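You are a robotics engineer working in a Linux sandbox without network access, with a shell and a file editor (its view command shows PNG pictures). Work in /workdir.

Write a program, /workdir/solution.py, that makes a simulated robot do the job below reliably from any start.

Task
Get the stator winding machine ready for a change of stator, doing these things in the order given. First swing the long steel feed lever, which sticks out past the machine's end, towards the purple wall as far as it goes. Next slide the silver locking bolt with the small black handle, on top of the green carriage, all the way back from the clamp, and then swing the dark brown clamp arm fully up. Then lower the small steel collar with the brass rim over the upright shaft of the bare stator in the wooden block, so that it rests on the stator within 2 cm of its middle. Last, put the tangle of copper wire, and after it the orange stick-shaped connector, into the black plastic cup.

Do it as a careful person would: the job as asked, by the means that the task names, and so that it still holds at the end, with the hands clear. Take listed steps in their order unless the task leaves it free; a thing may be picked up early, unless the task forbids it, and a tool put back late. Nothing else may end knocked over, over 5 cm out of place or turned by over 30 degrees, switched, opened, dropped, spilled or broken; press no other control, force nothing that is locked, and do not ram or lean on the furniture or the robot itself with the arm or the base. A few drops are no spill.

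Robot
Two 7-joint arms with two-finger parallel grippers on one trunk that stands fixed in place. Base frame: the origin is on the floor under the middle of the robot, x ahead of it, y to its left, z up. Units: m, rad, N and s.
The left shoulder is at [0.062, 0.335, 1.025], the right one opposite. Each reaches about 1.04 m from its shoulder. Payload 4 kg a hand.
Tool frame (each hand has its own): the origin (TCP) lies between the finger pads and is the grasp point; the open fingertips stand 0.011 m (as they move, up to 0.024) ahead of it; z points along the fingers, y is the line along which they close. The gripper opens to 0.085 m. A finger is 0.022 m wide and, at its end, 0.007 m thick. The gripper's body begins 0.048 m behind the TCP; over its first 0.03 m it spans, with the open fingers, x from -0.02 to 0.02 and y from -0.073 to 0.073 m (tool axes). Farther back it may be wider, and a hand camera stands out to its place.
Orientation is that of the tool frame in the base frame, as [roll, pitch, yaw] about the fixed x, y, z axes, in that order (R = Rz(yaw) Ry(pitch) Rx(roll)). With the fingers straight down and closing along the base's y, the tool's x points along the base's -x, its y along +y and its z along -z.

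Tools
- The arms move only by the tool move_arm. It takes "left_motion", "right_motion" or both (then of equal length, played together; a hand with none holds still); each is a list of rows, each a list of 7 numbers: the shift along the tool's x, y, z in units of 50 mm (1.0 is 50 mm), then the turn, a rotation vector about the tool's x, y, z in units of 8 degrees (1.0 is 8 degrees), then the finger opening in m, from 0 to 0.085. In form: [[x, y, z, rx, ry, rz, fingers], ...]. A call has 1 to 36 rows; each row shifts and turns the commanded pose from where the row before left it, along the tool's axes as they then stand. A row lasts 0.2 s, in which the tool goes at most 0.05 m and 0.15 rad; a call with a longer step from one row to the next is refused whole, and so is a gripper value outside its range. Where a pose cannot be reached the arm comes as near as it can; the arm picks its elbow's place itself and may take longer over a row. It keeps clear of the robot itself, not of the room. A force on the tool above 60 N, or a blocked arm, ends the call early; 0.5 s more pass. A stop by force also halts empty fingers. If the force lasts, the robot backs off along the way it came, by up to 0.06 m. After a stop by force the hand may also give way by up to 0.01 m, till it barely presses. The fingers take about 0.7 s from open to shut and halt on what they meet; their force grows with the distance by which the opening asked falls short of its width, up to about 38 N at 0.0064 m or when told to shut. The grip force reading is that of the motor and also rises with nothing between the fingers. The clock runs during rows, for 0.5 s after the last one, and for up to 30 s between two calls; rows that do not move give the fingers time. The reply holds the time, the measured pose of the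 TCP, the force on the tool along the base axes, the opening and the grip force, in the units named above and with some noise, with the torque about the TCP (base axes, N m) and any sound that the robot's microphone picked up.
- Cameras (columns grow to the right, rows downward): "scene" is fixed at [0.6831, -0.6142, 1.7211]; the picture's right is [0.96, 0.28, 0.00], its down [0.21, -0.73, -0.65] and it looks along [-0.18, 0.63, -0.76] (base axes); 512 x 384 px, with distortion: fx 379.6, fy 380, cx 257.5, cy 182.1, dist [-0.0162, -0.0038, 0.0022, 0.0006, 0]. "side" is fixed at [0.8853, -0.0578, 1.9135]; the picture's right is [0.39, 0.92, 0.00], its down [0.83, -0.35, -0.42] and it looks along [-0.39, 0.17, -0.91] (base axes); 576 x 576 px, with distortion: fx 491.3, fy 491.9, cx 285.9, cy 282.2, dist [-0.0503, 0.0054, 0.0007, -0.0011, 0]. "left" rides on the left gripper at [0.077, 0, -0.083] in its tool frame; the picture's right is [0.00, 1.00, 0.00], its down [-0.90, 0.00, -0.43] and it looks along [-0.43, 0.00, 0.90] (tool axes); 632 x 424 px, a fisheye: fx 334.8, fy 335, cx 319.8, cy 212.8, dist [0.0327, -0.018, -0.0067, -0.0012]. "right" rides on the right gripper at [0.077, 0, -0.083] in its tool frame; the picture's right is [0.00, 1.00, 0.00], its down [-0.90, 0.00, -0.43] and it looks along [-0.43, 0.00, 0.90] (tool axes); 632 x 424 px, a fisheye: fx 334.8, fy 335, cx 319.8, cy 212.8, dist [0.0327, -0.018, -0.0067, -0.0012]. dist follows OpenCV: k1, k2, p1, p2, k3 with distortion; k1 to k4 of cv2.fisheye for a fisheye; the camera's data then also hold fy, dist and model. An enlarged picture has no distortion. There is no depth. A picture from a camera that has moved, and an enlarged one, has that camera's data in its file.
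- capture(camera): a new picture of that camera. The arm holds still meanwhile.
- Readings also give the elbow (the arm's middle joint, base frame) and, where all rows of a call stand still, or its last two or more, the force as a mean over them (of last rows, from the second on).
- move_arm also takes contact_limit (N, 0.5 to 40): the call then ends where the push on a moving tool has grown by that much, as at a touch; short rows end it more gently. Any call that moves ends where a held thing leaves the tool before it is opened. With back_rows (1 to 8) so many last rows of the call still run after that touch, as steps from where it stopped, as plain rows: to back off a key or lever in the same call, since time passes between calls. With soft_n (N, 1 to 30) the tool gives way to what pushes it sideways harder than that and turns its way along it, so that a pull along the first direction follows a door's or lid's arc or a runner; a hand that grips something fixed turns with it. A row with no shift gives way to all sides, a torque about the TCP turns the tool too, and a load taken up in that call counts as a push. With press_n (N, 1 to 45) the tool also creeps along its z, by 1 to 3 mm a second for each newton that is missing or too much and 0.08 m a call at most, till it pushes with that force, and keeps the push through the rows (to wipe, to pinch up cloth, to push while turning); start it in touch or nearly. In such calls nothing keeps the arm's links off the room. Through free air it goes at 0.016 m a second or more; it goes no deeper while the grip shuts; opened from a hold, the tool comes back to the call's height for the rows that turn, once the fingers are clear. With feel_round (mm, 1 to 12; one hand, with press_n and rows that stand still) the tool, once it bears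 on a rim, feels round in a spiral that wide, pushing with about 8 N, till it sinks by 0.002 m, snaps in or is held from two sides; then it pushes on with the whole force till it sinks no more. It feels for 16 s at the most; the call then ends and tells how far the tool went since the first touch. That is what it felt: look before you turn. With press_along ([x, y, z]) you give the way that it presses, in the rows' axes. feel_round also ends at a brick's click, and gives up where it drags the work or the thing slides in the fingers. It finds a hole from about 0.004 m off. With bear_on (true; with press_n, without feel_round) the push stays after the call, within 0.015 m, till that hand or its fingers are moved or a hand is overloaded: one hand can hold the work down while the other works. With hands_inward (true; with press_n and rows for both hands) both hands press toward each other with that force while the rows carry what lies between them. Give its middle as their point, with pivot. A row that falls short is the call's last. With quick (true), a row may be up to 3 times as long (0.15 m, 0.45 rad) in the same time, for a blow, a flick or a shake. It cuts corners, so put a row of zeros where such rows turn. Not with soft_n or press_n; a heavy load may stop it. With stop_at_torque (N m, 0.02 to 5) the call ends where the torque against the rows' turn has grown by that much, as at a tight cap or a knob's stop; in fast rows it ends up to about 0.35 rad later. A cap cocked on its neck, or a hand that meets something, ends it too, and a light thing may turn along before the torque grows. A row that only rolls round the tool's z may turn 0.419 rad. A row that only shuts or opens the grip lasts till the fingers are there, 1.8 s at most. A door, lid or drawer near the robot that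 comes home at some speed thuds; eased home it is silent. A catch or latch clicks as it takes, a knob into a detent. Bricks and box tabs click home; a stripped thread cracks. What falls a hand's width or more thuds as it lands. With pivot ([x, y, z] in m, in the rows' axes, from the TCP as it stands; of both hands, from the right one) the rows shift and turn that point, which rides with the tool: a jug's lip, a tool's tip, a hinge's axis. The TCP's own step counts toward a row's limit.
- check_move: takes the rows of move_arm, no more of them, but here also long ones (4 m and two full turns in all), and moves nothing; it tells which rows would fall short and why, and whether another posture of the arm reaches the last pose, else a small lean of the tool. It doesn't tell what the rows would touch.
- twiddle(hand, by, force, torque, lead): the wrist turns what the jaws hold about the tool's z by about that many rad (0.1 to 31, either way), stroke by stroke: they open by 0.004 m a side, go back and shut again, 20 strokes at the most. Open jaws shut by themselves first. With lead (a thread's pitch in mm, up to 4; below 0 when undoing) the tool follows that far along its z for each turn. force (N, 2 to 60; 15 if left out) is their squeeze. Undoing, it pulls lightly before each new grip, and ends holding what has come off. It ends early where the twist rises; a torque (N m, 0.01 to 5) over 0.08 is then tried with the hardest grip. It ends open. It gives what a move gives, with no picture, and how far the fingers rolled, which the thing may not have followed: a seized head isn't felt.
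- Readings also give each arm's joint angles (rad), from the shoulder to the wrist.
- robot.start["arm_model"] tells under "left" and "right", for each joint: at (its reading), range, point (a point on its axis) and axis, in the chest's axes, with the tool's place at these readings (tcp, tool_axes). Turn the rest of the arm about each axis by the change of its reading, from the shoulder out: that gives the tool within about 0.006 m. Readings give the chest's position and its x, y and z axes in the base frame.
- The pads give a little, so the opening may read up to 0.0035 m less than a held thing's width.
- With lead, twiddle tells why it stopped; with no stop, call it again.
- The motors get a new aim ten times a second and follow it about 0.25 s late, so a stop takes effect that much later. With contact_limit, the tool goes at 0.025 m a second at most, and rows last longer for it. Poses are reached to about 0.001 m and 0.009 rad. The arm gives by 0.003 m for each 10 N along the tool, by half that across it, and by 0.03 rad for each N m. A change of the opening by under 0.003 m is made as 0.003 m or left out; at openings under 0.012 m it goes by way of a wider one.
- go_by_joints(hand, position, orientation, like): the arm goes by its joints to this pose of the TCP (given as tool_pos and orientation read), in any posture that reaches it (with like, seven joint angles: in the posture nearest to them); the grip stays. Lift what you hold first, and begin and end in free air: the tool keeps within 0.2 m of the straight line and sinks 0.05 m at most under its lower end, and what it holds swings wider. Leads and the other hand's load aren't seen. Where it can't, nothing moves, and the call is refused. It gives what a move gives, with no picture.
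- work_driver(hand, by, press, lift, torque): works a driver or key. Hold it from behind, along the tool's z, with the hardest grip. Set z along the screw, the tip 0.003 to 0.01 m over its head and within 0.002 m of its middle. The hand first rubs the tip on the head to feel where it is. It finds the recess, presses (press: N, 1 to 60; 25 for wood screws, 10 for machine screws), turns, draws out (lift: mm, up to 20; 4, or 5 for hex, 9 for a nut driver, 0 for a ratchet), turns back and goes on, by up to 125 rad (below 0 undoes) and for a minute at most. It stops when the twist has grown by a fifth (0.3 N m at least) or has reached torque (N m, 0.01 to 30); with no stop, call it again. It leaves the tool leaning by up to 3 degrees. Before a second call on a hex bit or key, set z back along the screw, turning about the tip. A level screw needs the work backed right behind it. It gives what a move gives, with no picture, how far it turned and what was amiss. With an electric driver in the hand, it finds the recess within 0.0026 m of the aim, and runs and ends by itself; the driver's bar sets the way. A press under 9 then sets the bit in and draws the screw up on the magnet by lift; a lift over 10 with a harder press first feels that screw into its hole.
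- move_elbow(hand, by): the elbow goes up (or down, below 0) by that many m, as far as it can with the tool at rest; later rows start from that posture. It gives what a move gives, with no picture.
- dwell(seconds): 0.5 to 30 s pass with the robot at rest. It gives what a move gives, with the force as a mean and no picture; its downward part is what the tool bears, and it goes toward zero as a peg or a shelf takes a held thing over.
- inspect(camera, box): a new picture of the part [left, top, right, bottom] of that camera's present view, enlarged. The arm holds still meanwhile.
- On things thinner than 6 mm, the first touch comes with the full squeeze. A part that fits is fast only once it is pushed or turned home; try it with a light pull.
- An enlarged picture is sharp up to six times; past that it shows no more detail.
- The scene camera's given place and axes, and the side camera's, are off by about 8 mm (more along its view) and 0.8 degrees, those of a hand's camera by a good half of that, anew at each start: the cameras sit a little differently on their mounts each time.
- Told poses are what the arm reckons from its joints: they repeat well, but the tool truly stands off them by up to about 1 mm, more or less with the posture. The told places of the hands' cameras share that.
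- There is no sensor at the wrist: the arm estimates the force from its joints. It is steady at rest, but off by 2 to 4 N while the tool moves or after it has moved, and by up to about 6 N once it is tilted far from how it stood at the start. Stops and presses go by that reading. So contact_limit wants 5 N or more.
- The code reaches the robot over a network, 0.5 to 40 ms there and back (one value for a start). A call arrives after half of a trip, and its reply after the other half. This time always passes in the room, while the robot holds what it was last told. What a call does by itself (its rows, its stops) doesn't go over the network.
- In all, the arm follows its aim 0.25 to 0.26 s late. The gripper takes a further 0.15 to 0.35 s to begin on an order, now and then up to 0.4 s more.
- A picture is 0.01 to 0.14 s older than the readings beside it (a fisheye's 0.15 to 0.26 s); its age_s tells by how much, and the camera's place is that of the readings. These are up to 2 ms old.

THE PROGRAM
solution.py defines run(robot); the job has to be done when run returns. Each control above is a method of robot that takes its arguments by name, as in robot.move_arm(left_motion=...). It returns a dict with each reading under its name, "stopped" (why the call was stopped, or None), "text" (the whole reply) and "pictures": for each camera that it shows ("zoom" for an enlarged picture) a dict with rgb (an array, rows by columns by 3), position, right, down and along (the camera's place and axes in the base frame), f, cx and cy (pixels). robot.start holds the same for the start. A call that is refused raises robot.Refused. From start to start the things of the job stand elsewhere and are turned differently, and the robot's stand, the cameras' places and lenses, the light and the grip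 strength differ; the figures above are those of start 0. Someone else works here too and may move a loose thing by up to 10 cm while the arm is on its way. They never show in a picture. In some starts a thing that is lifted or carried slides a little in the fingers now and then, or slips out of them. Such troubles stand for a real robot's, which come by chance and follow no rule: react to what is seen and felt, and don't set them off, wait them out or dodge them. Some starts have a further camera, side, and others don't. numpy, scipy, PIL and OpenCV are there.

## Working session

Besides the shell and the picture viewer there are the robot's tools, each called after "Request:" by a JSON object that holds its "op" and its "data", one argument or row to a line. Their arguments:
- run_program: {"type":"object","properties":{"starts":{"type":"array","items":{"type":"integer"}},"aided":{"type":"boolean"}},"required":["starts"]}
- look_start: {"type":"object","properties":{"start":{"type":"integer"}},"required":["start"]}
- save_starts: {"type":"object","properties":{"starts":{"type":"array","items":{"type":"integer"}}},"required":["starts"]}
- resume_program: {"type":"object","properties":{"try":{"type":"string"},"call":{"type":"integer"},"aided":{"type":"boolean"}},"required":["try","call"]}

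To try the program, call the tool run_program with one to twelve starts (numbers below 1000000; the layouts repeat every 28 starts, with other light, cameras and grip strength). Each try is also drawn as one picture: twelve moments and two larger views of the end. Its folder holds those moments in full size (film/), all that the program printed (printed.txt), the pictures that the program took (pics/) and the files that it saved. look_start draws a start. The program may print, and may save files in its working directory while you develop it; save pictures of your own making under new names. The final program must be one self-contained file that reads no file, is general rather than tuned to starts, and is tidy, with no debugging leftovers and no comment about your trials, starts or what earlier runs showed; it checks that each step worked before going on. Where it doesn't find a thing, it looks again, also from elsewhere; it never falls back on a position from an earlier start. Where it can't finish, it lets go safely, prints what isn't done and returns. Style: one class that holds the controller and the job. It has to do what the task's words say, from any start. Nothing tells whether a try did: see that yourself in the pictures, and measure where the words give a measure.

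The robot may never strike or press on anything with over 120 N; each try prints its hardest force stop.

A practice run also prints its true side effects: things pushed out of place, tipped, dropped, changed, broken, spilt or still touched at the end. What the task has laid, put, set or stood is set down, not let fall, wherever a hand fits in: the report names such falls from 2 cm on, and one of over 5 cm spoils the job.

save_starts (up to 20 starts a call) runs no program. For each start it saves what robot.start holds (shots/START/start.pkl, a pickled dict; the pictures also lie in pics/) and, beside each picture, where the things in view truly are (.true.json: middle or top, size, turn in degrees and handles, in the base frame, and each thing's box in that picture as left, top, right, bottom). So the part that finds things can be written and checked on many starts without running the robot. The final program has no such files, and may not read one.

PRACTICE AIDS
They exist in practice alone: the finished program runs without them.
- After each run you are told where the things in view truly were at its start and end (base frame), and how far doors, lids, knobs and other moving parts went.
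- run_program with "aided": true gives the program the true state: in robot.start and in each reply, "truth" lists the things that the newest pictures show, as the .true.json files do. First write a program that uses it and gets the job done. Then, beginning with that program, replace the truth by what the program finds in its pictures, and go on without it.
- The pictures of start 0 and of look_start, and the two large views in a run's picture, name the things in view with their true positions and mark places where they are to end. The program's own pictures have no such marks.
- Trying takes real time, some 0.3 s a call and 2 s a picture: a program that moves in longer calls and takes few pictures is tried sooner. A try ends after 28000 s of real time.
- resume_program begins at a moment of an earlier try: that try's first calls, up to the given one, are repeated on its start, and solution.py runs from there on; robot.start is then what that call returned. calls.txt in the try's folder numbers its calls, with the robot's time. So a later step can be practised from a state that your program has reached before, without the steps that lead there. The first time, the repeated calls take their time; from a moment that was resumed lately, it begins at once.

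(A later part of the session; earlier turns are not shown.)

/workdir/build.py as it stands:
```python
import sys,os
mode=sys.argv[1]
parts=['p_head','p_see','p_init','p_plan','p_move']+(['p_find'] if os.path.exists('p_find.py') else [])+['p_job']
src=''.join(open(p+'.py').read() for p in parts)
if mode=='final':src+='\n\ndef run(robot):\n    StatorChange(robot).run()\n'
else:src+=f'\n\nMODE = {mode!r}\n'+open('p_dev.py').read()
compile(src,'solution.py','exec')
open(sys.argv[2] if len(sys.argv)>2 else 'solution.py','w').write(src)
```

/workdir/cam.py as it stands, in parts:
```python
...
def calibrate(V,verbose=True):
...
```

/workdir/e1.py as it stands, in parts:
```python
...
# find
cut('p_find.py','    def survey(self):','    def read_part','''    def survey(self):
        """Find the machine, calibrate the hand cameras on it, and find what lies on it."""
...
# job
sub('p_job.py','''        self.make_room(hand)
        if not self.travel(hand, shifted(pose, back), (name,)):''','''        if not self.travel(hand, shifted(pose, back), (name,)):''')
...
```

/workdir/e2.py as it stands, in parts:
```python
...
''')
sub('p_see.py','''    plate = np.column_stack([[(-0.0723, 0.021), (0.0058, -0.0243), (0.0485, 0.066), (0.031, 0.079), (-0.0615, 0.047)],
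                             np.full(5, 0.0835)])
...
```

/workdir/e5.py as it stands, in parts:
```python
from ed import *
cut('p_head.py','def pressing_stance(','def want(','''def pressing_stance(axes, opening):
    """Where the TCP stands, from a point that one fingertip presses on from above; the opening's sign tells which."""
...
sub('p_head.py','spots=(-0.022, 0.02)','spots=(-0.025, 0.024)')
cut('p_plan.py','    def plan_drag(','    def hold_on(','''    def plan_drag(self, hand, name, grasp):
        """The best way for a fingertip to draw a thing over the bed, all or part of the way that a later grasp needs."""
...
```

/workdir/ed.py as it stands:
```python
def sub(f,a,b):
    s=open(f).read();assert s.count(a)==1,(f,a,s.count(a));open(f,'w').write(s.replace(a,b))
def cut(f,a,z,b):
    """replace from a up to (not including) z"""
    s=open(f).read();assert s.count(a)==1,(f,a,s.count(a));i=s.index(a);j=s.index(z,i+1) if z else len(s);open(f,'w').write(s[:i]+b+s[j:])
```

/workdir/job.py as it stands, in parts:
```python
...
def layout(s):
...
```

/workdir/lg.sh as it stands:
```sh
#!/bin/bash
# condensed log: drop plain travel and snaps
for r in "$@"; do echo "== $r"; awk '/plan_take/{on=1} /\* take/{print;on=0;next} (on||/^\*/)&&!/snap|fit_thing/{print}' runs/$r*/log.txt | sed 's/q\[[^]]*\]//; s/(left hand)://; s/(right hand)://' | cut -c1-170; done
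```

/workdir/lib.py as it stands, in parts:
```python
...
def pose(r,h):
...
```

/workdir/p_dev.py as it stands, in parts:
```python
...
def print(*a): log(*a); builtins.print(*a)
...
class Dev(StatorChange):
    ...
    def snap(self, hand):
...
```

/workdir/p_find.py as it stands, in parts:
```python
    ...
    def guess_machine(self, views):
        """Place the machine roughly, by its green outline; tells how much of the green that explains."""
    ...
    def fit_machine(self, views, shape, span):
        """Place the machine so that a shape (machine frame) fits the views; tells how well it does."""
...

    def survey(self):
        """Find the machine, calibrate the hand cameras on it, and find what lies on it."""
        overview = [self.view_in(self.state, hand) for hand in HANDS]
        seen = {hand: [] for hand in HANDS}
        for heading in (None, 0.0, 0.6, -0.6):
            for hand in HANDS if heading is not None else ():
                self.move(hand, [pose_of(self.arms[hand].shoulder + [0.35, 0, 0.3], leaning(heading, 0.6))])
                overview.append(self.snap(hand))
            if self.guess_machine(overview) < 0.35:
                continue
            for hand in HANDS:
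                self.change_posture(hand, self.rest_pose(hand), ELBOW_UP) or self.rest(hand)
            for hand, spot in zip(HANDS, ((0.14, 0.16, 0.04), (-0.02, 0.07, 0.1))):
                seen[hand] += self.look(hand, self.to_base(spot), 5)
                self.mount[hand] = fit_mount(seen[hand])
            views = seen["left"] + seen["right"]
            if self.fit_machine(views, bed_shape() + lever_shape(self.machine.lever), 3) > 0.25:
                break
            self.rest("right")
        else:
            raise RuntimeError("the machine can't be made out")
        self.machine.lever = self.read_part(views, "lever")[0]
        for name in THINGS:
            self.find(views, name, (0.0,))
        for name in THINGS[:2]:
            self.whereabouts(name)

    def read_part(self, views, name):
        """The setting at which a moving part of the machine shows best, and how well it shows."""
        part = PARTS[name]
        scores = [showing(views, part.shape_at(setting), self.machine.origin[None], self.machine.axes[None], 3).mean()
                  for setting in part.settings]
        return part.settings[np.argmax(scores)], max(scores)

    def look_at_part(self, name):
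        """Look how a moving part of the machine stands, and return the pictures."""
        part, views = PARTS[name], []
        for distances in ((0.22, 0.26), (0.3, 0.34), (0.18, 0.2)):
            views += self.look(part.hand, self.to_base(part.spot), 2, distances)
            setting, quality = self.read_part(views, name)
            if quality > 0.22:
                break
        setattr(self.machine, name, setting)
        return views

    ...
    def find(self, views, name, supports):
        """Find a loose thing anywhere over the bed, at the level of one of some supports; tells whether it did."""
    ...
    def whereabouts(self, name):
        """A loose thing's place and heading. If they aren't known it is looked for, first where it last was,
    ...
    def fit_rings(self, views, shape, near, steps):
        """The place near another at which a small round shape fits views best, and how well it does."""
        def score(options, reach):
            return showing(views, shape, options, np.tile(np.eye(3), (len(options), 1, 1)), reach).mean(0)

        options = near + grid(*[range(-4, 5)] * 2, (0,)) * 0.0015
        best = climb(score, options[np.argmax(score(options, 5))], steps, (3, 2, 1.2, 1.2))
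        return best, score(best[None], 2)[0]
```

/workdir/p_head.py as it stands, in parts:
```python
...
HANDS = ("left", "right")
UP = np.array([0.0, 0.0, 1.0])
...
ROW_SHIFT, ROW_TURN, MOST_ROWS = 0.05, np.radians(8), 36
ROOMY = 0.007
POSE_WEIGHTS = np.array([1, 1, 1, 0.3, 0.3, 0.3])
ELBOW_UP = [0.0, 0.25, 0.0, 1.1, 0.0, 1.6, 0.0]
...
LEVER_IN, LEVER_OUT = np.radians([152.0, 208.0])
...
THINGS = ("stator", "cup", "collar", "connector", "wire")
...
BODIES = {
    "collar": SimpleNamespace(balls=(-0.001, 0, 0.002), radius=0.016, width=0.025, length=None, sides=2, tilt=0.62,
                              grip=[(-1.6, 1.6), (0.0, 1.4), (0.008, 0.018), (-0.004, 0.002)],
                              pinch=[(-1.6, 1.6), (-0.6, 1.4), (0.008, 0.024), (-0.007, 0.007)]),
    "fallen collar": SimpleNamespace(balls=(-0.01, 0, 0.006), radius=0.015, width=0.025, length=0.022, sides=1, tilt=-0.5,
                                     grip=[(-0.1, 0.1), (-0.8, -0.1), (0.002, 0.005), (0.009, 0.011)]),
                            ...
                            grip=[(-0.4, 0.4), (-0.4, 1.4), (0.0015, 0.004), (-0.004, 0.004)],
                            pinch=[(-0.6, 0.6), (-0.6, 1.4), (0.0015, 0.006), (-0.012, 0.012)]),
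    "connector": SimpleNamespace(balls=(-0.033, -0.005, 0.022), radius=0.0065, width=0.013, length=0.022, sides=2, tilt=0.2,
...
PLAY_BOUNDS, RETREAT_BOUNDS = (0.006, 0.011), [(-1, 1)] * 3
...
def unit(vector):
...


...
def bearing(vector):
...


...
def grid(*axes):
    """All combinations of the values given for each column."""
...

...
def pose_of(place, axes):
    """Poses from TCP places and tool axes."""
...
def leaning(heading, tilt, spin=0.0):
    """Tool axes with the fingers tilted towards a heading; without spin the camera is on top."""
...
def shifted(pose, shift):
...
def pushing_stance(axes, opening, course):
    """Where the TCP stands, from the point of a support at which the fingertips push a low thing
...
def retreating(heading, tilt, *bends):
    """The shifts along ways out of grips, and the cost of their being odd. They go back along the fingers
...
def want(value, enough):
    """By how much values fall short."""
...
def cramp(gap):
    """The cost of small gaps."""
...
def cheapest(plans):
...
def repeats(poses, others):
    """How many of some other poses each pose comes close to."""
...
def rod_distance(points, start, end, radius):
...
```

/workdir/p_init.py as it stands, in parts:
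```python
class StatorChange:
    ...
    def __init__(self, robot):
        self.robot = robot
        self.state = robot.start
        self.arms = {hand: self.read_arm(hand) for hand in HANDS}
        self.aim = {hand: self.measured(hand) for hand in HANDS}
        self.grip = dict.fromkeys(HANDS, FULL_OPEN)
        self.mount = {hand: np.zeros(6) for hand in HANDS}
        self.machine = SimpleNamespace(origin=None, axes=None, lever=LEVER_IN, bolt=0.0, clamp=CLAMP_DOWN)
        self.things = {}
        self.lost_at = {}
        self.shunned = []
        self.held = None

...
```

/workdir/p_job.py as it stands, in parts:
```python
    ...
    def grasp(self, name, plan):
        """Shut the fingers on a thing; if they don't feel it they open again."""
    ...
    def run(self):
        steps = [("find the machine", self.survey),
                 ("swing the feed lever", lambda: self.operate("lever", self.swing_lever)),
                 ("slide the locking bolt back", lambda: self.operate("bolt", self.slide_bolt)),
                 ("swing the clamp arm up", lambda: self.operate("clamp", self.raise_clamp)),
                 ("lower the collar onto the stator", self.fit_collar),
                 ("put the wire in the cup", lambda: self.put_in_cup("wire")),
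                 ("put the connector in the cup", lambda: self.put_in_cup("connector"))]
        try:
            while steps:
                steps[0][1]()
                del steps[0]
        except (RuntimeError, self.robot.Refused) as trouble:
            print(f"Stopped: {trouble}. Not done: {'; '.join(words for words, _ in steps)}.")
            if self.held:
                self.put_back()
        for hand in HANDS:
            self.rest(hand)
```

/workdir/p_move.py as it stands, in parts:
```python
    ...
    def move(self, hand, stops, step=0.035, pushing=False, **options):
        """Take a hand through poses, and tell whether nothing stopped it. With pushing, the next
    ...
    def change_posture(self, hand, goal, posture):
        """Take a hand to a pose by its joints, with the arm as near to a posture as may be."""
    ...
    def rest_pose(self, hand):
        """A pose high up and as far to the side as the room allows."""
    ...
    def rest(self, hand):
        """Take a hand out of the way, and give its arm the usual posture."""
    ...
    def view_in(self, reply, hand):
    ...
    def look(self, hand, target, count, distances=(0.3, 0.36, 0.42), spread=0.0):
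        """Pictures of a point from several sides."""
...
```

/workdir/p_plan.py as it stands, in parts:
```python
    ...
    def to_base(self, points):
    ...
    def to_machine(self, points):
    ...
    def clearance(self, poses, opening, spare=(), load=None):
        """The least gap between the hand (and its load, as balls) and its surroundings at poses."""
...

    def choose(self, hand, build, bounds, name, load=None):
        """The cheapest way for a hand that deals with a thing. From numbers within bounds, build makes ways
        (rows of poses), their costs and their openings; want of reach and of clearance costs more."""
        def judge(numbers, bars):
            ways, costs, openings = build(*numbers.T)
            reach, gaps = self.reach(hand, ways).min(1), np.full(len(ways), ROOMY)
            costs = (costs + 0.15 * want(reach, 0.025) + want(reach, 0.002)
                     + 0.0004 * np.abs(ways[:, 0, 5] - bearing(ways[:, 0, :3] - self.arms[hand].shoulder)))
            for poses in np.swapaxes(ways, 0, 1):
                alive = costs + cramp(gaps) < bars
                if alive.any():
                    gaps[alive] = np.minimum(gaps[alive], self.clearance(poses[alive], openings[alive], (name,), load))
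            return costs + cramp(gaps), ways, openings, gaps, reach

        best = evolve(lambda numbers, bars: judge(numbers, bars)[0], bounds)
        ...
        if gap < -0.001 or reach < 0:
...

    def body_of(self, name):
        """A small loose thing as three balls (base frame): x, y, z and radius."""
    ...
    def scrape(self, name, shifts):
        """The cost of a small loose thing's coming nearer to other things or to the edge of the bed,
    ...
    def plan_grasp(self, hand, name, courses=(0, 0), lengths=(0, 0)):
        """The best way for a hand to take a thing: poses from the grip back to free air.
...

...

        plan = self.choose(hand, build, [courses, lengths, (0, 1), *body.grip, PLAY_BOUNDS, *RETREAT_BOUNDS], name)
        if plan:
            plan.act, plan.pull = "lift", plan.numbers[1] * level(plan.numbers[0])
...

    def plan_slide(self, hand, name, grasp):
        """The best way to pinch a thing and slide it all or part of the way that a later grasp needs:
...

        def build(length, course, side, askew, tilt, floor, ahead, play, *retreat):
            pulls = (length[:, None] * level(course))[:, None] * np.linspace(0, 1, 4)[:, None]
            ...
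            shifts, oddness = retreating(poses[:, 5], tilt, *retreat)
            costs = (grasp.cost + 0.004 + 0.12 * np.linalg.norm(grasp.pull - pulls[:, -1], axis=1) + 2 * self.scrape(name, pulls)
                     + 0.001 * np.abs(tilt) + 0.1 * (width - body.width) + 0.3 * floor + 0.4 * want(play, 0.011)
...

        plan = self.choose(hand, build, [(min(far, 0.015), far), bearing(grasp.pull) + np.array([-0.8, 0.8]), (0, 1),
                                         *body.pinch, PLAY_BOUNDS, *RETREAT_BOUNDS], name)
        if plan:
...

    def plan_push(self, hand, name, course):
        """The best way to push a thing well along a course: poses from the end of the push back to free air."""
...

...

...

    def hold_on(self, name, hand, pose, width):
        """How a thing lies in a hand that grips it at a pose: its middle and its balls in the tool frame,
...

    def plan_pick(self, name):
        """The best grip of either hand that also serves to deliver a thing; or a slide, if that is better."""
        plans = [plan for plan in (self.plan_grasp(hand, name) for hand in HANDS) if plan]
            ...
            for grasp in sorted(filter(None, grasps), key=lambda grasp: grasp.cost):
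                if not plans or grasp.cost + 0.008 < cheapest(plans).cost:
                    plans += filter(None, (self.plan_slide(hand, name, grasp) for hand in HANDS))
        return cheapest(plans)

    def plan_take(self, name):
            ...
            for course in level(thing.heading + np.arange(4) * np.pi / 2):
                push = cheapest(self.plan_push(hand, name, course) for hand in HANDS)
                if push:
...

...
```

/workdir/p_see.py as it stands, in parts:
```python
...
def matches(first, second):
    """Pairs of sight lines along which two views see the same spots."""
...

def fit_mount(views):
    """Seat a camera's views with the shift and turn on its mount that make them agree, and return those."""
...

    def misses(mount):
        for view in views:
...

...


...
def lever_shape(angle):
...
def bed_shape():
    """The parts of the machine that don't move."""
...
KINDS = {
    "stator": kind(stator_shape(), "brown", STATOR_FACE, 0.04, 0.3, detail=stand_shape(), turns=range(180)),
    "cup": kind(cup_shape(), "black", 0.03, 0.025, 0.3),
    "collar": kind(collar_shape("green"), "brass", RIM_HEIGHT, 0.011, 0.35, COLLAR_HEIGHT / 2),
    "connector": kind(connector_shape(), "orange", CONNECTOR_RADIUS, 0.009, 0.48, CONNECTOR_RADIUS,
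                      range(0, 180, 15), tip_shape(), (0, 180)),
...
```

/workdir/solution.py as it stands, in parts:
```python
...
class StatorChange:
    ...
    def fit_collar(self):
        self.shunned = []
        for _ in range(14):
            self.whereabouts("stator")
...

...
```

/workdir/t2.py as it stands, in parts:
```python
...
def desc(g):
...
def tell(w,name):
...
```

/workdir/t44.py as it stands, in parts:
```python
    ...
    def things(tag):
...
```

```bash
cd /workdir && python3 - <<'E'
from ed import *
cut('p_see.py','def fit_mount(views):','    def misses(mount):','''def fit_mount(views, pairs):
    """Seat a camera's views with the shift and turn on its mount that make pairs of them agree, and return those."""
''')
sub('p_init.py',"""        self.machine = Simple""","""        self.albums = {hand: ([], []) for hand in HANDS}
        self.survey_views = []
        self.machine = Simple""")
cut('p_find.py','    def survey(self):','    def read_part(','''    def calibrate(self, hand, views):
        """Add views to those that tell how a hand's camera sits, place them all anew, and return the new ones."""
        album, pairs = self.albums[hand]
        for view in views:
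            pairs += [(other, view, *matches(other, view)) for other in album
                      if np.linalg.norm(other.place - view.place) > 0.02]
            album.append(view)
        self.mount[hand] = fit_mount(album, pairs)
        return views

    def survey(self):
        """Find the machine, calibrate the hand cameras on it, and find what lies on it."""
        overview = [view for hand in HANDS for view in self.calibrate(hand, [self.view_in(self.state, hand)])]
        for heading in (None, 0.0, 0.6, -0.6):
            for hand in HANDS if heading is not None else ():
                self.move(hand, [pose_of(self.arms[hand].shoulder + [0.35, 0, 0.3], leaning(heading, 0.6))])
                overview.append(self.snap(hand))
            if self.guess_machine(overview) < 0.35:
                continue
            for hand in HANDS:
                self.change_posture(hand, self.rest_pose(hand), ELBOW_UP) or self.rest(hand)
            for hand, spot in zip(HANDS, ((0.14, 0.16, 0.04), (-0.02, 0.07, 0.1))):
                self.survey_views += self.calibrate(hand, self.look(hand, self.to_base(spot), 5))
            if self.fit_machine(self.survey_views, bed_shape() + lever_shape(LEVER_IN), 3) > 0.25:
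                break
            self.rest("right")
        else:
            raise RuntimeError("the machine can't be made out")
        self.machine.lever = self.read_part(self.survey_views, "lever")[0]
        self.take_stock(THINGS[:2])

    def take_stock(self, names):
        """Place the machine and some loose things by the survey's views, as the cameras are now known to sit."""
        self.fit_machine(self.survey_views, bed_shape() + lever_shape(self.read_part(self.survey_views, "lever")[0]), 1)
        for name in names:
            self.find(self.survey_views, name, (0.0,))
        for name in THINGS[:2]:
            self.whereabouts(name)

''')
sub('p_find.py',"views += self.look(part.hand, self.to_base(part.spot), 2, distances)","views += self.calibrate(part.hand, self.look(part.hand, self.to_base(part.spot), 2, distances))")
sub('p_find.py',"options = near + grid(*[range(-4, 5)] * 2, (0,)) * 0.0015","options = near + grid(*[range(-4, 5) if step else (0,) for step in steps]) * [0.0015, 0.0015, 0.003]")
sub('p_job.py',"""                 ("lower the collar""","""                 ("find the loose things", lambda: self.take_stock(THINGS)),
                 ("lower the collar""")
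E
for s in 65 78 58 69; do echo == $s; awk '/plan_take wire/{on=1} /plan_take conn/{on=0} on' runs/037_start$s/log.txt | grep -v "snap\|fit_thing" | awk '/plan_take/{p=1} /\* take/{print;p=0;next} p||/find/' | sed 's/q\[[^]]*\]//; s/(left hand)://' | cut -c1-160; done
```

```text
== 65
* plan_take wire <left [0.711, 0.288, 0.882, 0.377, -0.127, -0.326] o0.047 gap7.0 c10.5 slide [-0.0106 -0.0108  0.    ]>   
  [119] t290 l n3 [0.4809, 0.0538, 1.0555] F[-2.0, 1.4, 1.2] o0.0508 g0.1    
  [120] t293 l n14 [0.6834, 0.2976, 0.9598] F[-0.6, 0.5, 2.3] o0.0508 g0.0    
* confirm wire True  TRUE [0.72, 0.281, 0.855] yaw-45.0 tilt0 err[ 1.3 -3.2  0.5] 
* watch wire True   
  [123] t295 l n3 [0.684, 0.2978, 0.9602] F[-1.3, -0.1, 2.4] o0.0468 g0.1    
  [124] t298 l n2 [0.709, 0.287, 0.9124] F[-2.8, -0.6, 1.6] o0.0468 g0.1    
* confirm wire True  TRUE [0.72, 0.281, 0.855] yaw-45.0 tilt0 err[ 0.1 -1.9  0.5] 
* watch wire True   
  [127] t301 l n2 [0.7108, 0.2871, 0.8815] F[-3.3, 1.4, 2.0] o0.0468 g0.2    
  [128] t302 l n3 [0.7106, 0.2871, 0.881] F[-3.0, 0.3, 2.2] o0.0 g16.9  stopped in row 3  the held thing left the tool; the commanded p  
  [129] t304 l n3 [0.7105, 0.2873, 0.8807] F[-2.8, 1.3, 1.8] o0.0465 g0.0    
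* slide  None   
  [130] t306 l n8 [0.6819, 0.2966, 0.9589] F[-1.6, -1.4, 0.8] o0.0465 g0.0    
* take wire False   
* find wire True <w[0.731  0.2626 0.8555] h126 q1.23> TRUE [0.731, 0.264, 0.855] yaw-62.0 tilt0 err[-0.  -1.4  0.5] 
* find wire True <w[0.731  0.2631 0.8555] h125 q1.16> TRUE [0.731, 0.264, 0.855] yaw-62.0 tilt0 err[-0.  -0.9  0.5] 
* plan_take wire <left [0.729, 0.262, 0.877, 0.115, 0.098, 0.708] o0.045 gap7.0 c6.2 lift [0. 0. 0.]>   
  [152] t355 l n3 [0.6751, 0.3585, 0.8616] F[-3.8, 0.6, 3.8] o0.0496 g0.1    
  [153] t362 l n35 [0.7095, 0.2436, 0.9509] F[-0.8, 2.4, 0.9] o0.0496 g0.2    
* watch wire True   
  [156] t365 l n3 [0.7096, 0.2437, 0.9516] F[-0.9, 2.4, 1.5] o0.0453 g0.1    
  [157] t368 l n2 [0.7127, 0.2471, 0.8981] F[-1.4, 1.8, 2.5] o0.0453 g0.0    
* watch wire True   
  [160] t370 l n2 [0.7287, 0.2614, 0.877] F[-1.6, -0.7, 2.7] o0.0456 g0.2    
  [161] t372 l n3 [0.7288, 0.2609, 0.8769] F[-1.0, -2.8, 2.9] o0.0313 g23.5    
* grasp wire None   
  [162] t374 l n6 [0.7104, 0.2454, 0.9527] F[-3.3, 0.7, 0.2] o0.0313 g22.8    
* holding  True   
* take wire True   
* find wire True <w[0.6657 0.1922 0.8665] h61 q1.23> TRUE [0.668, 0.192, 0.859] yaw-119.0 tilt0 err[-2.3  0.2  7.5] 
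== 78
* plan_take wire <left [0.679, 0.257, 0.881, 0.382, -0.147, -0.366] o0.047 gap6.7 c12.2 slide [-0.0124 -0.0136  0.    ]>   
  [122] t295 l n3 [0.5405, 0.1343, 1.0555] F[-3.8, 3.3, 0.8] o0.0514 g0.0    
  [123] t300 l n21 [0.6682, 0.2616, 0.9657] F[-1.8, 3.0, 0.3] o0.0514 g0.1    
* confirm wire True  TRUE [0.687, 0.249, 0.855] yaw-45.0 tilt0 err[2.7 0.1 0.5] 
* watch wire True   
  [126] t302 l n3 [0.6684, 0.2616, 0.9658] F[-0.9, 2.1, 0.4] o0.0476 g0.1    
  [127] t305 l n2 [0.6754, 0.2613, 0.9109] F[-0.2, 2.3, 0.3] o0.0476 g0.1    
* confirm wire True  TRUE [0.687, 0.249, 0.855] yaw-45.0 tilt0 err[3.2 0.1 0.5] 
* watch wire True   
  [130] t308 l n2 [0.6803, 0.2597, 0.8815] F[0.5, 1.8, 1.0] o0.0476 g0.3    
  [131] t309 l n3 [0.6789, 0.2565, 0.8828] F[-3.6, -0.7, 2.1] o0.0217 g23.8    
  [132] t310 l n1 [0.6728, 0.2505, 0.8825] F[0.5, 2.7, 0.4] o0.0 g19.3  stopped in row 1  the held thing left the tool; the commanded p  
  [133] t312 l n3 [0.6727, 0.2503, 0.8823] F[-0.2, 2.5, 0.8] o0.0476 g0.1    
* slide  None   
  [134] t314 l n6 [0.6615, 0.2549, 0.9669] F[-1.2, 3.0, -0.3] o0.0476 g0.1    
* take wire False   
* find wire True <w[0.6991 0.2307 0.8555] h163 q1.22> TRUE [0.698, 0.232, 0.855] yaw-28.0 tilt0 err[ 1.1 -1.3  0.5] 
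* find wire True <w[0.6993 0.2313 0.8555] h163 q1.18> TRUE [0.698, 0.232, 0.855] yaw-28.0 tilt0 err[ 1.3 -0.7  0.5] 
* plan_take wire <left [0.695, 0.227, 0.878, 0.277, 0.326, 0.867] o0.049 gap6.9 c10.0 lift [0. 0. 0.]>   
  [156] t362 l n3 [0.6485, 0.3279, 0.8618] F[-3.2, 5.0, 0.1] o0.0536 g0.1    
  [157] t367 l n19 [0.6587, 0.268, 0.9804] F[-1.4, 4.9, 0.2] o0.0536 g0.1    
  [158] t371 l n18 [0.6706, 0.1986, 0.9464] F[0.6, 2.0, 0.3] o0.0536 g0.1    
* watch wire True   
  [161] t374 l n3 [0.6707, 0.1987, 0.9466] F[0.7, 2.1, 0.3] o0.0493 g0.1    
  [162] t376 l n2 [0.6783, 0.2064, 0.892] F[1.1, 0.9, -0.6] o0.0493 g0.1    
* watch wire True   
  [165] t379 l n2 [0.6956, 0.2262, 0.8779] F[0.1, 0.8, -1.1] o0.0493 g0.1    
  [166] t381 l n3 [0.6956, 0.2261, 0.878] F[0.2, 0.8, -1.0] o0.0311 g23.7    
* grasp wire None   
  [167] t384 l n7 [0.671, 0.1985, 0.9464] F[1.1, 1.3, -1.0] o0.0311 g23.7    
* holding  True   
* take wire True   
* find wire True <w[0.6344 0.1613 0.8665] h91 q0.99> TRUE [0.637, 0.162, 0.859] yaw-87.0 tilt0 err[-2.6 -0.7  7.5] 
== 58
* plan_take wire <left [0.712, 0.22, 0.881, 0.355, -0.157, -0.417] o0.047 gap6.1 c12.3 slide [-0.0118 -0.0117  0.    ]>   
  [122] t290 l n3 [0.5753, 0.0982, 1.056] F[2.3, 2.1, 0.2] o0.0515 g0.0    
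  [123] t295 l n22 [0.716, 0.2188, 0.9655] F[0.4, 0.4, 0.5] o0.0515 g0.1    
* confirm wire True  TRUE [0.722, 0.213, 0.855] yaw-45.0 tilt0 err[-0.3 -2.3  0.5] 
* watch wire True   
  [126] t298 l n3 [0.7159, 0.2189, 0.9654] F[0.3, 0.4, 0.4] o0.0475 g0.1    
  [127] t301 l n2 [0.7209, 0.2194, 0.9085] F[0.3, 1.2, -0.1] o0.0475 g0.0    
* confirm wire True  TRUE [0.722, 0.213, 0.855] yaw-45.0 tilt0 err[-0.4 -1.9  0.5] 
* watch wire True   
  [130] t304 l n2 [0.7115, 0.2231, 0.8809] F[1.4, 0.0, 0.0] o0.0475 g0.1    
  [131] t306 l n3 [0.7117, 0.2224, 0.8848] F[-0.5, 0.0, 3.5] o0.0 g17.0    
  [132] t308 l n3 [0.7114, 0.2227, 0.885] F[0.7, 0.3, -0.7] o0.0472 g0.0    
* slide  None   
  [133] t310 l n8 [0.7151, 0.2203, 0.9657] F[1.1, 1.0, 0.8] o0.0472 g0.0    
* take wire False   
* find wire True <w[0.7284 0.2088 0.8555] h143 q1.25> TRUE [0.727, 0.212, 0.855] yaw-36.0 tilt0 err[ 1.4 -3.2  0.5] 
* find wire True <w[0.7282 0.209  0.8555] h143 q1.24> TRUE [0.727, 0.212, 0.855] yaw-36.0 tilt0 err[ 1.2 -3.   0.5] 
* plan_take wire <left [0.716, 0.217, 0.882, 0.33, -0.067, -0.2] o0.045 gap6.1 c13.6 slide [-0.0156 -0.0094  0.    ]>   
  [155] t376 l n3 [0.6799, 0.3077, 0.8609] F[2.0, 4.5, 1.2] o0.0472 g0.1    
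  [156] t381 l n21 [0.676, 0.2212, 0.9566] F[0.6, 0.7, 0.6] o0.0472 g0.1    
* confirm wire True  TRUE [0.727, 0.212, 0.855] yaw-36.0 tilt0 err[ 1.1 -3.   0.5] 
* watch wire True   
  [159] t384 l n3 [0.676, 0.221, 0.9571] F[0.6, 0.6, 0.8] o0.0439 g0.1    
  [160] t386 l n2 [0.7009, 0.2189, 0.9077] F[-0.5, 0.7, 0.7] o0.0439 g0.0    
* confirm wire True  TRUE [0.727, 0.212, 0.855] yaw-36.0 tilt0 err[ 0.4 -2.7  0.5] 
* watch wire True   
  [163] t389 l n2 [0.7157, 0.2172, 0.8827] F[0.7, -0.8, -0.6] o0.0439 g0.1    
  [164] t391 l n3 [0.7159, 0.2171, 0.8848] F[0.8, -1.1, 2.5] o0.0 g16.7    
  [165] t392 l n3 [0.7149, 0.2172, 0.883] F[0.1, 1.1, -0.7] o0.0449 g0.1    
* slide  None   
  [166] t394 l n7 [0.6737, 0.2218, 0.9562] F[0.8, -0.3, -0.6] o0.0449 g0.1    
* take wire False   
* find wire True <w[0.7291 0.2013 0.8555] h134 q1.40> TRUE [0.73, 0.203, 0.855] yaw-43.0 tilt0 err[-0.9 -1.7  0.5] 
* find wire True <w[0.7293 0.2013 0.8555] h135 q1.35> TRUE [0.73, 0.203, 0.855] yaw-43.0 tilt0 err[-0.7 -1.7  0.5] 
* plan_take wire <left [0.728, 0.199, 0.877, 0.099, 0.114, 0.855] o0.045 gap1.6 c12.4 lift [0. 0. 0.]>   
  [188] t460 l n3 [0.6816, 0.3018, 0.8598] F[2.5, 4.9, 0.2] o0.0488 g0.1    
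  [189] t465 l n19 [0.693, 0.2414, 0.981] F[0.7, 2.2, -0.7] o0.0488 g0.0    
  [190] t469 l n18 [0.7059, 0.173, 0.9491] F[0.4, -1.0, -1.1] o0.0488 g0.0    
* confirm wire True  TRUE [0.73, 0.203, 0.855] yaw-43.0 tilt0 err[ 1.8 -3.6  0.5] 
* watch wire True   
  [193] t472 l n3 [0.7059, 0.173, 0.9489] F[0.3, -1.0, -0.4] o0.0449 g0.1    
  [194] t474 l n2 [0.7139, 0.1787, 0.8929] F[0.8, -0.7, -0.3] o0.0449 g0.0    
* watch wire True   
  [197] t477 l n2 [0.7305, 0.1974, 0.8775] F[0.6, -1.7, 0.7] o0.0449 g0.2    
  [198] t479 l n3 [0.7332, 0.1947, 0.8786] F[9.0, -5.0, -0.5] o0.032 g27.2    
* grasp wire None   
  [199] t481 l n7 [0.7075, 0.172, 0.9478] F[0.2, -0.3, -0.6] o0.032 g26.9    
* holding  True   
* take wire True   
* find wire True <w[0.6673 0.121  0.8605] h63 q1.17> TRUE [0.67, 0.124, 0.859] yaw-114.0 tilt0 err[-2.7 -3.   1.5] 
== 69
* plan_take wire <left [0.674, 0.253, 0.882, 0.368, -0.111, -0.293] o0.046 gap7.0 c11.4 slide [-0.0083 -0.0112  0.    ]>   
  [119] t282 l n3 [0.5074, 0.1084, 1.0787] F[-2.4, -0.4, 0.2] o0.0508 g0.1    
  [120] t284 l n7 [0.649, 0.2585, 0.9618] F[-2.2, 0.3, 0.7] o0.0508 g0.0    
* confirm wire True  TRUE [0.683, 0.245, 0.855] yaw-45.0 tilt0 err[ 0.4 -1.4  0.5] 
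* watch wire True   
  [123] t288 l n3 [0.6488, 0.2598, 0.9618] F[-1.3, 0.0, 0.5] o0.0468 g0.0    
  [124] t290 l n2 [0.6713, 0.2537, 0.9119] F[-0.7, 0.4, 0.3] o0.0468 g0.0    
* confirm wire True  TRUE [0.683, 0.245, 0.855] yaw-45.0 tilt0 err[-0.3 -1.2  0.5] 
* watch wire True   
  [127] t293 l n2 [0.6731, 0.2515, 0.8829] F[-2.1, -1.8, 0.8] o0.0468 g0.1    
  [128] t295 l n3 [0.6737, 0.2518, 0.8854] F[-2.4, 0.5, 3.9] o0.0 g13.9    
  [129] t297 l n3 [0.6734, 0.2511, 0.8825] F[-1.0, -0.2, -0.5] o0.0461 g0.0    
* slide  None   
  [130] t299 l n7 [0.6482, 0.2597, 0.9622] F[-1.1, -0.5, -1.7] o0.0461 g0.1    
* take wire False   
* find wire True <w[0.6889 0.2376 0.8555] h141 q1.41> TRUE [0.689, 0.238, 0.855] yaw-45.0 tilt0 err[-0.1 -0.4  0.5] 
* find wire True <w[0.6891 0.2376 0.8555] h141 q1.36> TRUE [0.689, 0.238, 0.855] yaw-45.0 tilt0 err[ 0.1 -0.4  0.5] 
* plan_take wire <left [0.683, 0.229, 0.877, -0.037, -0.015, 0.398] o0.050 gap4.7 c16.5 slide [-0.0058 -0.022   0.    ]>   
  [152] t364 l n3 [0.6365, 0.3357, 0.8614] F[-3.0, 0.0, -0.1] o0.054 g0.0    
  [153] t370 l n27 [0.701, 0.241, 0.9589] F[-0.5, 0.2, 0.0] o0.054 g0.1    
* watch wire True   
  [156] t373 l n3 [0.701, 0.241, 0.959] F[-0.4, 0.0, 1.0] o0.05 g0.1    
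  [157] t376 l n2 [0.6912, 0.2337, 0.9052] F[-1.7, -1.1, 1.5] o0.05 g0.1    
* watch wire True   
  [160] t378 l n2 [0.6835, 0.2287, 0.8763] F[-0.4, -0.4, 0.8] o0.05 g0.0    
  [161] t380 l n3 [0.6895, 0.2145, 0.8785] F[16.7, -15.8, 0.8] o0.0128 g24.5    
  [162] t382 l n1 [0.6895, 0.2141, 0.8785] F[-0.6, 0.5, 1.6] o0.0128 g23.8  stopped in row 1  the force on the tool changed by as much as w  
  [163] t384 l n3 [0.6895, 0.2141, 0.8784] F[-1.3, 0.7, 0.9] o0.0497 g0.0    
* slide  None   
  [164] t386 l n8 [0.7069, 0.2266, 0.9607] F[-1.2, 0.0, 0.6] o0.0497 g0.1    
* take wire False   
* find wire True <w[0.7123 0.2234 0.8555] h-3 q1.08> TRUE [0.711, 0.223, 0.855] yaw13.0 tilt0 err[1.3 0.4 0.5] 
* find wire True <w[0.7132 0.2227 0.8555] h10 q1.12> TRUE [0.711, 0.223, 0.855] yaw13.0 tilt0 err[ 2.2 -0.3  0.5] 
* plan_take wire <left [0.705, 0.22, 0.878, 0.337, 0.17, 0.468] o0.041 gap2.2 c13.6 lift [0. 0. 0.]>   
  [186] t450 l n3 [0.6934, 0.1976, 1.0095] F[0.1, 0.5, -0.6] o0.0455 g0.1    
  [187] t451 l n4 [0.6658, 0.1987, 0.948] F[-1.7, -1.1, 0.9] o0.0455 g0.0    
* watch wire True   
  [190] t454 l n3 [0.665, 0.1992, 0.9469] F[-0.4, 0.3, 0.2] o0.0416 g0.0    
  [191] t456 l n2 [0.6829, 0.209, 0.8946] F[-1.2, -1.3, -0.8] o0.0416 g0.0    
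* watch wire True   
  [194] t459 l n2 [0.7043, 0.22, 0.8779] F[-0.9, -1.4, -0.2] o0.0416 g0.1    
  [195] t460 l n3 [0.7033, 0.2219, 0.8783] F[-2.7, 0.8, 0.6] o0.0212 g23.8    
* grasp wire None   
  [196] t462 l n7 [0.6649, 0.1995, 0.9482] F[-0.9, 0.1, -0.5] o0.0212 g23.6    
* holding  True   
* take wire True   
* find wire True <w[0.6195 0.1628 0.8665] h105 q1.24> TRUE [0.62, 0.165, 0.859] yaw-72.0 tilt0 err[-0.5 -2.2  7.5] 
```

```bash
cd /workdir && python3 - <<'E'
from ed import *
sub('p_head.py',"pinch=[(-0.6, 0.6), (-0.6, 1.4), (0.0015, 0.006), (-0.012, 0.012)]),","pinch=[(-0.5, 0.5), (-0.6, 1.4), (0.0015, 0.005), (-0.005, 0.005)]),")
# closed-finger check in choose
sub('p_plan.py','''    def choose(self, hand, build, bounds, name, load=None):
        """The cheapest way for a hand that deals with a thing. From numbers within bounds, build makes ways
        (rows of poses), their costs and their openings; want of reach and of clearance costs more."""''','''    def choose(self, hand, build, bounds, name, load=None, shut=None):
        """The cheapest way for a hand that deals with a thing. From numbers within bounds, build makes ways
        (rows of poses), their costs and their openings; want of reach and of clearance costs more.
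        With shut, the fingers also need room to shut that far at the first pose."""''')
sub('p_plan.py','''            for poses in np.swapaxes(ways, 0, 1):
                alive = costs + cramp(gaps) < bars
                if alive.any():
                    gaps[alive] = np.minimum(gaps[alive], self.clearance(poses[alive], openings[alive], (name,), load))''','''            checks = [(poses, openings) for poses in np.swapaxes(ways, 0, 1)]
            for poses, widths in checks + ([(ways[:, 0], np.full(len(ways), shut))] if shut else []):
                alive = costs + cramp(gaps) < bars
                if alive.any():
                    gaps[alive] = np.minimum(gaps[alive], self.clearance(poses[alive], widths[alive], (name,), load))''')
sub('p_plan.py',"(0, 1), *body.grip, PLAY_BOUNDS, *RETREAT_BOUNDS], name)","(0, 1), *body.grip, PLAY_BOUNDS, *RETREAT_BOUNDS],\n                           name, shut=body.width)")
sub('p_plan.py',"*body.pinch, PLAY_BOUNDS, *RETREAT_BOUNDS], name)","*body.pinch, PLAY_BOUNDS, *RETREAT_BOUNDS], name, shut=body.width)")
cut('p_plan.py','    def plan_push(','    def hold_on(','''    def plan_push(self, hand, name, pull):
        """The best way to push a thing by a shift, or by part of it: poses from the end of the push back to free air."""
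        thing, body, course, far = self.things[name], self.body_of(name), unit(pull), np.linalg.norm(pull)
        behind = (body[:, 3] - (body[:, :3] - thing.place) @ course).max() + RUN_UP
        spot = thing.place - behind * course - KINDS[thing.kind].middle * UP
        swerving = 0.3 * np.ptp(BODIES[thing.kind].balls) * np.abs(np.sin(2 * (bearing(pull) - thing.heading)))

        def build(length, rise, heading, tilt, spin, opening, *retreat):
            axes, opening = leaning(heading, tilt, spin), np.maximum(opening, 0)
            stance, spread = pushing_stance(axes, opening, course)
            poses, (shifts, oddness) = pose_of(spot + stance + rise[:, None] * UP, axes), retreating(heading, tilt, *retreat)
            pulls = np.outer(length, np.linspace(0, 1, 4))[..., None] * course
            brush = want(rod_distance(spot + shifts[:, 1:], *body[::2, :3], body[0, 3]), 0.006).sum(1)
            costs = (0.25 * (far - length) + 2 * self.scrape(name, pulls) + swerving + 0.3 * rise + 0.001 * tilt
                     + 0.03 * opening + oddness / 2 + 2 * brush + want(spread, 0.005) + want(0.009, spread)
                     + 0.006 * repeats(poses, self.shunned))
            return shifted(poses[:, None], np.hstack([pulls[:, :0:-1] + RUN_UP * course, shifts])), costs, opening

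        plan = self.choose(hand, build, [(min(far, 0.015), far), (0, 0.007), (-4, 4), (0, 1.45), (-1.9, 1.9), (-0.03, 0.08),
                                         *RETREAT_BOUNDS], name)
        if plan:
            plan.act, plan.pull = "push", plan.numbers[0] * course
        return plan

''')
sub('p_head.py',"ROOMY = 0.007\n","ROOMY, RUN_UP = 0.007, 0.005\n")
sub('p_plan.py',"costs = (grasp.cost + 0.004 + 0.12 * np.linalg.norm(grasp.pull - pulls[:, -1], axis=1)","costs = (0.12 * np.linalg.norm(pull - pulls[:, -1], axis=1)")
cut('p_plan.py','    def plan_slide(','        def build(length, course, side','''    def plan_slide(self, hand, name, pull):
        """The best way to pinch a thing and slide it by a shift, or by part of it: poses from the pinch back to free air."""
        body, far = BODIES[self.things[name].kind], np.linalg.norm(pull)

''')
sub('p_plan.py',"bearing(grasp.pull) + np","bearing(pull) + np")
sub('p_plan.py',"""                if not plans or grasp.cost + 0.008 < cheapest(plans).cost:
                    plans += filter(None, (self.plan_slide(hand, name, grasp) for hand in HANDS))
""","""                for planner, hand in itertools.product((self.plan_slide, self.plan_push), HANDS):
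                    if not plans or grasp.cost + 0.008 < cheapest(plans).cost:
                        plan = planner(hand, name, grasp.pull)
                        if plan:
                            plan.cost += grasp.cost + 0.004
                            plans.append(plan)
""")
sub('p_plan.py',"also serves to deliver a thing; or a slide, if that is better.","also serves to deliver a thing; or a slide or a push that\n        brings it to a better one.")
sub('p_plan.py',"self.plan_push(hand, name, course) for hand","self.plan_push(hand, name, 0.05 * course) for hand")
E
cat > t45.py <<'E'
from t2 import *
def one(s):
    w=layout(s);t=time.time();u=w.to_machine(w.things['wire'].place);del w.things['collar']
    d=[w.plan_grasp(h,'wire') for h in HANDS]
    return f"{s} {(u[:2]*1e3).round()} direct {[desc(g) for g in d if g]} {tell(w,'wire')} {time.time()-t:.0f}s"
if __name__=='__main__':
    with mp.Pool(2) as P:print('\n'.join(P.map(one,(2,5,6,9,10,11,13,22,14,18),1)))
E
export OMP_NUM_THREADS=1 OPENBLAS_NUM_THREADS=1; time python3 t45.py
```

```text
2 [261. 255.] direct []  | push r h-0 t37 o37 g7 c13 [-16.  -2.] | wire l h-90 t11 o32 g6 c3 -> l h-64 t12 o32 g7 c0 117s
5 [254. 255.] direct ['l h-67 t22 o44 g2 c14', 'r h-20 t39 o49 g-1 c30']  | push r h-16 t55 o27 g7 c12 [-10.  -3.] | wire l h-90 t8 o32 g7 c1 -> l h-60 t9 o32 g7 c0 72s
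6 [248. 254.] direct ['l h-62 t18 o49 g3 c13']  | wire l h-62 t18 o49 g3 c13 -> l h-63 t16 o32 g7 c1 70s
9 [257. 255.] direct ['l h-67 t24 o44 g1 c16']  | push r h-5 t48 o19 g7 c11 [-13.  -3.] | wire l h-90 t8 o33 g6 c2 -> l h-58 t9 o32 g7 c0 78s
10 [256. 255.] direct ['l h-68 t22 o44 g1 c16']  | push r h-6 t49 o23 g7 c11 [-12.  -2.] | wire l h-90 t10 o32 g7 c2 -> l h-60 t11 o32 g7 c0 73s
11 [264. 255.] direct []  | push l h-19 t21 o21 g5 c15 [-21.   4.] | wire l h-90 t12 o33 g7 c1 -> l h-66 t12 o32 g7 c0 113s
13 [257. 255.] direct ['l h-67 t24 o44 g2 c16']  | push r h-12 t45 o56 g7 c11 [-13.  -3.] | wire l h-90 t11 o32 g7 c2 -> l h-62 t12 o32 g7 c0 94s
22 [262. 255.] direct []  | push l h-9 t22 o20 g7 c10 [-16.  -0.] | wire l h-90 t9 o32 g6 c3 -> l h-61 t9 o32 g7 c0 67s
14 [249. 255.] direct ['l h-90 t9 o32 g2 c6', 'r h-23 t31 o49 g3 c19']  | wire l h-90 t9 o32 g2 c6 -> l h-59 t9 o32 g7 c0 19s
18 [250. 255.] direct ['l h-90 t9 o31 g2 c7', 'r h-67 t25 o44 g3 c17']  | wire l h-90 t9 o31 g2 c7 -> l h-73 t10 o32 g7 c0 19s
real	6m16.198s
user	11m15.586s
sys	0m32.603s
```

```bash
cd /workdir && python3 res.py 037_start58 "job.put_in_cup('wire')" && sed -i "s/for _ in range(14):/for _ in range(4):/" solution.py && grep -n "collar_is_on\|plan_take wire" runs/037_start58/log.txt | head -3 && sed -n 118,124p runs/037_start58/calls.txt | cut -c1-120
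```

```text
126:  [118] snap 22 left ['look', 'collar_is_on', 'fit_collar']
128:  [121] snap 23 left ['look', 'collar_is_on', 'fit_collar']
130:* collar_is_on  True   
118 253.0 s capture
119 257.8 s move_arm
120 258.8 s dwell
121 258.8 s capture
122 290.3 s move_arm
123 295.3 s move_arm
124 296.4 s dwell
```

Request:
{"op": "resume_program", "data": {
  "try": "037_start58",
  "call": 121,
  "aided": true
}}

```text
start 58: the program ran to its end; ended at 641 s after 131 calls; force stops 0; side effects: none; picture: runs/038_start58/film.png
truly, at the start (base frame, m): feed lever middle [0.6, -0.178, 0.932], turned to 56.0 degrees (shut 0.0, open 56.0); clamp locking bolt middle [0.876, 0.16, 1.04], slid to 0.055 (shut 0.0, open 0.055); shaft clamp middle [0.914, 0.208, 1.025], turned to -0.0 degrees (shut 0.0, open 115.0); shaft spacer collar middle [0.733, 0.096, 0.865], turned -45.0 degrees; bare stator middle [0.581, 0.001, 0.981], turned -45.0 degrees; copper wire wad middle [0.722, 0.213, 0.855], turned -45.0 degrees; canopy black top [0.669, 0.125, 0.854], turned -45.0 degrees; orange lead connector middle [0.609, -0.167, 0.856], turned -45.0 degrees; wooden stator stand middle [0.581, 0.001, 0.9], turned 45.0 degrees; fan canopy middle [0.669, 0.125, 0.87], turned -45.0 degrees
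truly, at the end (base frame, m): feed lever middle [0.673, -0.264, 0.932], turned to -0.0 degrees (shut 0.0, open 56.0); clamp locking bolt middle [0.788, 0.071, 1.04], slid to 0.0 (shut 0.0, open 0.055); shaft clamp middle [0.828, 0.122, 1.045], turned to 115.0 degrees (shut 0.0, open 115.0); shaft spacer collar middle [0.581, 0.001, 0.993], turned -55.0 degrees; bare stator middle [0.581, 0.001, 0.981], turned -45.0 degrees; copper wire wad middle [0.722, 0.212, 0.855], turned -45.0 degrees; canopy black top [0.669, 0.125, 0.854], turned -45.0 degrees; orange lead connector middle [0.609, -0.167, 0.856], turned -45.0 degrees
truly, parts that move: feed lever turns from 0 (shut) to 56 (open) degrees: 56 at the start, -0 to 56 on the way, -0 at the end; clamp locking bolt slides from 0 (shut) to 55 (open) mm: 55 at the start, -0 to 55 on the way, 0 at the end; shaft clamp turns from 0 (shut) to 115 (open) degrees: -0 at the start, -0 to 115 on the way, 115 at the end; stator slide slides from 0 (shut) to 70 (open) mm: 70 at the start, -0 to 70 on the way, -0 at the end; winding flyer turns from 0 (shut) to 360 (open) degrees: 0 at the start, 0 to 0 on the way, 0 at the end; green inch button slides from 0 (shut) to 4 (open) mm: -0 at the start, -0 to -0 on the way, -0 at the end
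origin [ 0.7157 -0.152   0.85  ]
Traceback (most recent call last):
  File "solution.py", line 1677, in run
    job.put_in_cup('wire')
    ~~~~~~~~~~~~~~^^^^^^^^
  File "solution.py", line 1549, in put_in_cup
    raise RuntimeError(f"the {name} doesn't get into the cup")
RuntimeError: the wire doesn't get into the cup
```

```bash
cd /workdir && ./lg.sh 038; wc -l solution.py
```

```text
== 038
* find wire True <w[0.7218 0.2112 0.8555] h136 q1.33> TRUE [0.722, 0.213, 0.855] yaw-45.0 tilt0 err[-0.2 -1.8  0.5] 
* find wire True <w[0.7218 0.2112 0.8555] h136 q1.29> TRUE [0.722, 0.213, 0.855] yaw-45.0 tilt0 err[-0.2 -1.8  0.5] 
* plan_take wire <right [0.704, 0.213, 0.885, 0.657, 0.22, 0.689] o0.020 gap7.0 c10.9 push [-0.0094 -0.0128  0.    ]>   
  [22] t330 l n26 [0.4868, 0.4875, 1.206] F[0.4, -1.3, 0.8] o0.0455 g0.0    
  [23] t332 r n3 [0.4855, -0.4877, 1.2061] F[0.6, 0.5, -0.1] o0.0277 g0.0    
  [24] t339 r n26 [0.679, 0.2184, 0.9587] F[1.0, -0.9, 2.5] o0.0277 g0.1    
* watch wire True   
  [27] t341 r n3 [0.6794, 0.2179, 0.9588] F[1.1, -1.5, 2.7] o0.0195 g0.1    
  [28] t345 r n2 [0.7109, 0.2285, 0.9149] F[1.8, 0.1, 1.6] o0.0195 g0.0    
* watch wire True   
  [31] t348 r n5 [0.7042, 0.2125, 0.8855] F[0.9, -0.3, 1.3] o0.0195 g0.2    
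  [32] t351 r n10 [0.6796, 0.2193, 0.9588] F[2.3, -0.4, 1.5] o0.0195 g0.0    
* take wire False   
* find wire True <w[0.7223 0.2105 0.8555] h134 q1.43> TRUE [0.722, 0.213, 0.855] yaw-45.0 tilt0 err[ 0.3 -2.5  0.5] 
* find wire True <w[0.7221 0.2104 0.8555] h135 q1.38> TRUE [0.722, 0.213, 0.855] yaw-45.0 tilt0 err[ 0.1 -2.6  0.5] 
* plan_take wire <left [0.71, 0.222, 0.887, 0.32, 0.023, 0.677] o0.021 gap7.0 c10.6 push [-0.0099 -0.0115  0.    ]>   
  [55] t425 l n3 [0.6737, 0.3099, 0.8617] F[2.6, 5.0, 0.9] o0.0277 g0.1    
  [56] t431 l n29 [0.734, 0.2377, 0.9695] F[1.6, -0.4, -0.6] o0.0277 g0.1    
* watch wire True   
  [59] t434 l n3 [0.7341, 0.2373, 0.9693] F[1.7, -0.9, -0.2] o0.0205 g0.1    
  [60] t436 l n2 [0.7162, 0.2366, 0.9163] F[0.2, -0.4, -0.1] o0.0205 g0.1    
* watch wire True   
  [63] t440 l n5 [0.7099, 0.222, 0.8866] F[-0.6, -0.2, 0.4] o0.0205 g0.1    
  [64] t442 l n10 [0.7342, 0.2384, 0.9691] F[0.8, -0.1, -1.0] o0.0208 g0.1    
* take wire False   
* find wire True <w[0.7227 0.2099 0.8555] h132 q1.39> TRUE [0.722, 0.213, 0.855] yaw-45.0 tilt0 err[ 0.7 -3.1  0.5] 
* find wire True <w[0.7225 0.2099 0.8555] h132 q1.32> TRUE [0.722, 0.213, 0.855] yaw-45.0 tilt0 err[ 0.5 -3.1  0.5] 
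* plan_take wire <right [0.69, 0.23, 0.881, 0.541, 0.405, 0.767] o0.064 gap7.0 c12.0 push [-0.0104 -0.012   0.    ]>   
  [87] t520 l n26 [0.4853, 0.4883, 1.2065] F[1.1, -0.7, -1.1] o0.0205 g0.1    
  [88] t522 r n3 [0.4849, -0.4885, 1.2032] F[1.6, -0.9, 1.6] o0.0677 g0.1    
  [89] t528 r n26 [0.6868, 0.2343, 0.9608] F[2.3, 0.4, 2.0] o0.0677 g0.1    
* watch wire True   
  [92] t530 r n3 [0.6869, 0.2342, 0.9609] F[2.1, 0.5, 2.0] o0.0637 g0.0    
  [93] t533 r n2 [0.6989, 0.2426, 0.9097] F[0.8, -0.9, 2.5] o0.0637 g0.1    
* watch wire True   
  [96] t536 r n5 [0.6907, 0.2295, 0.8818] F[1.3, -1.2, 1.9] o0.0637 g0.0    
  [97] t539 r n10 [0.6902, 0.235, 0.9636] F[1.4, -1.3, 1.4] o0.0637 g0.1    
* take wire False   
* find wire True <w[0.7232 0.2107 0.8555] h134 q1.35> TRUE [0.722, 0.214, 0.855] yaw-45.0 tilt0 err[ 1.2 -3.3  0.5] 
* find wire True <w[0.7228 0.2109 0.8555] h131 q1.33> TRUE [0.722, 0.214, 0.855] yaw-45.0 tilt0 err[ 0.8 -3.1  0.5] 
* plan_take wire <right [0.702, 0.221, 0.881, 0.876, 0.138, 0.438] o0.036 gap6.8 c13.4 push [-0.009 -0.015  0.   ]>   
  [120] t617 l n26 [0.4841, 0.4863, 1.2051] F[1.0, -1.0, -0.2] o0.0205 g0.1    
  [121] t618 r n3 [0.4833, -0.4866, 1.2076] F[2.2, -0.4, 1.6] o0.0396 g0.1    
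  [122] t624 r n26 [0.6714, 0.2362, 0.9454] F[1.8, -0.4, 2.3] o0.0396 g0.0    
* watch wire True   
  [125] t626 r n3 [0.6719, 0.2351, 0.9434] F[1.9, -0.4, 0.9] o0.0356 g0.1    
  [126] t629 r n2 [0.7142, 0.2396, 0.9081] F[0.3, 0.1, 2.9] o0.0356 g0.1    
* watch wire True   
  [129] t633 r n5 [0.702, 0.2217, 0.8806] F[1.5, -0.3, 2.2] o0.0356 g0.0    
  [130] t635 r n9 [0.6719, 0.2353, 0.9465] F[1.4, -0.1, 1.8] o0.0356 g0.0    
* take wire False   
1682 solution.py
```

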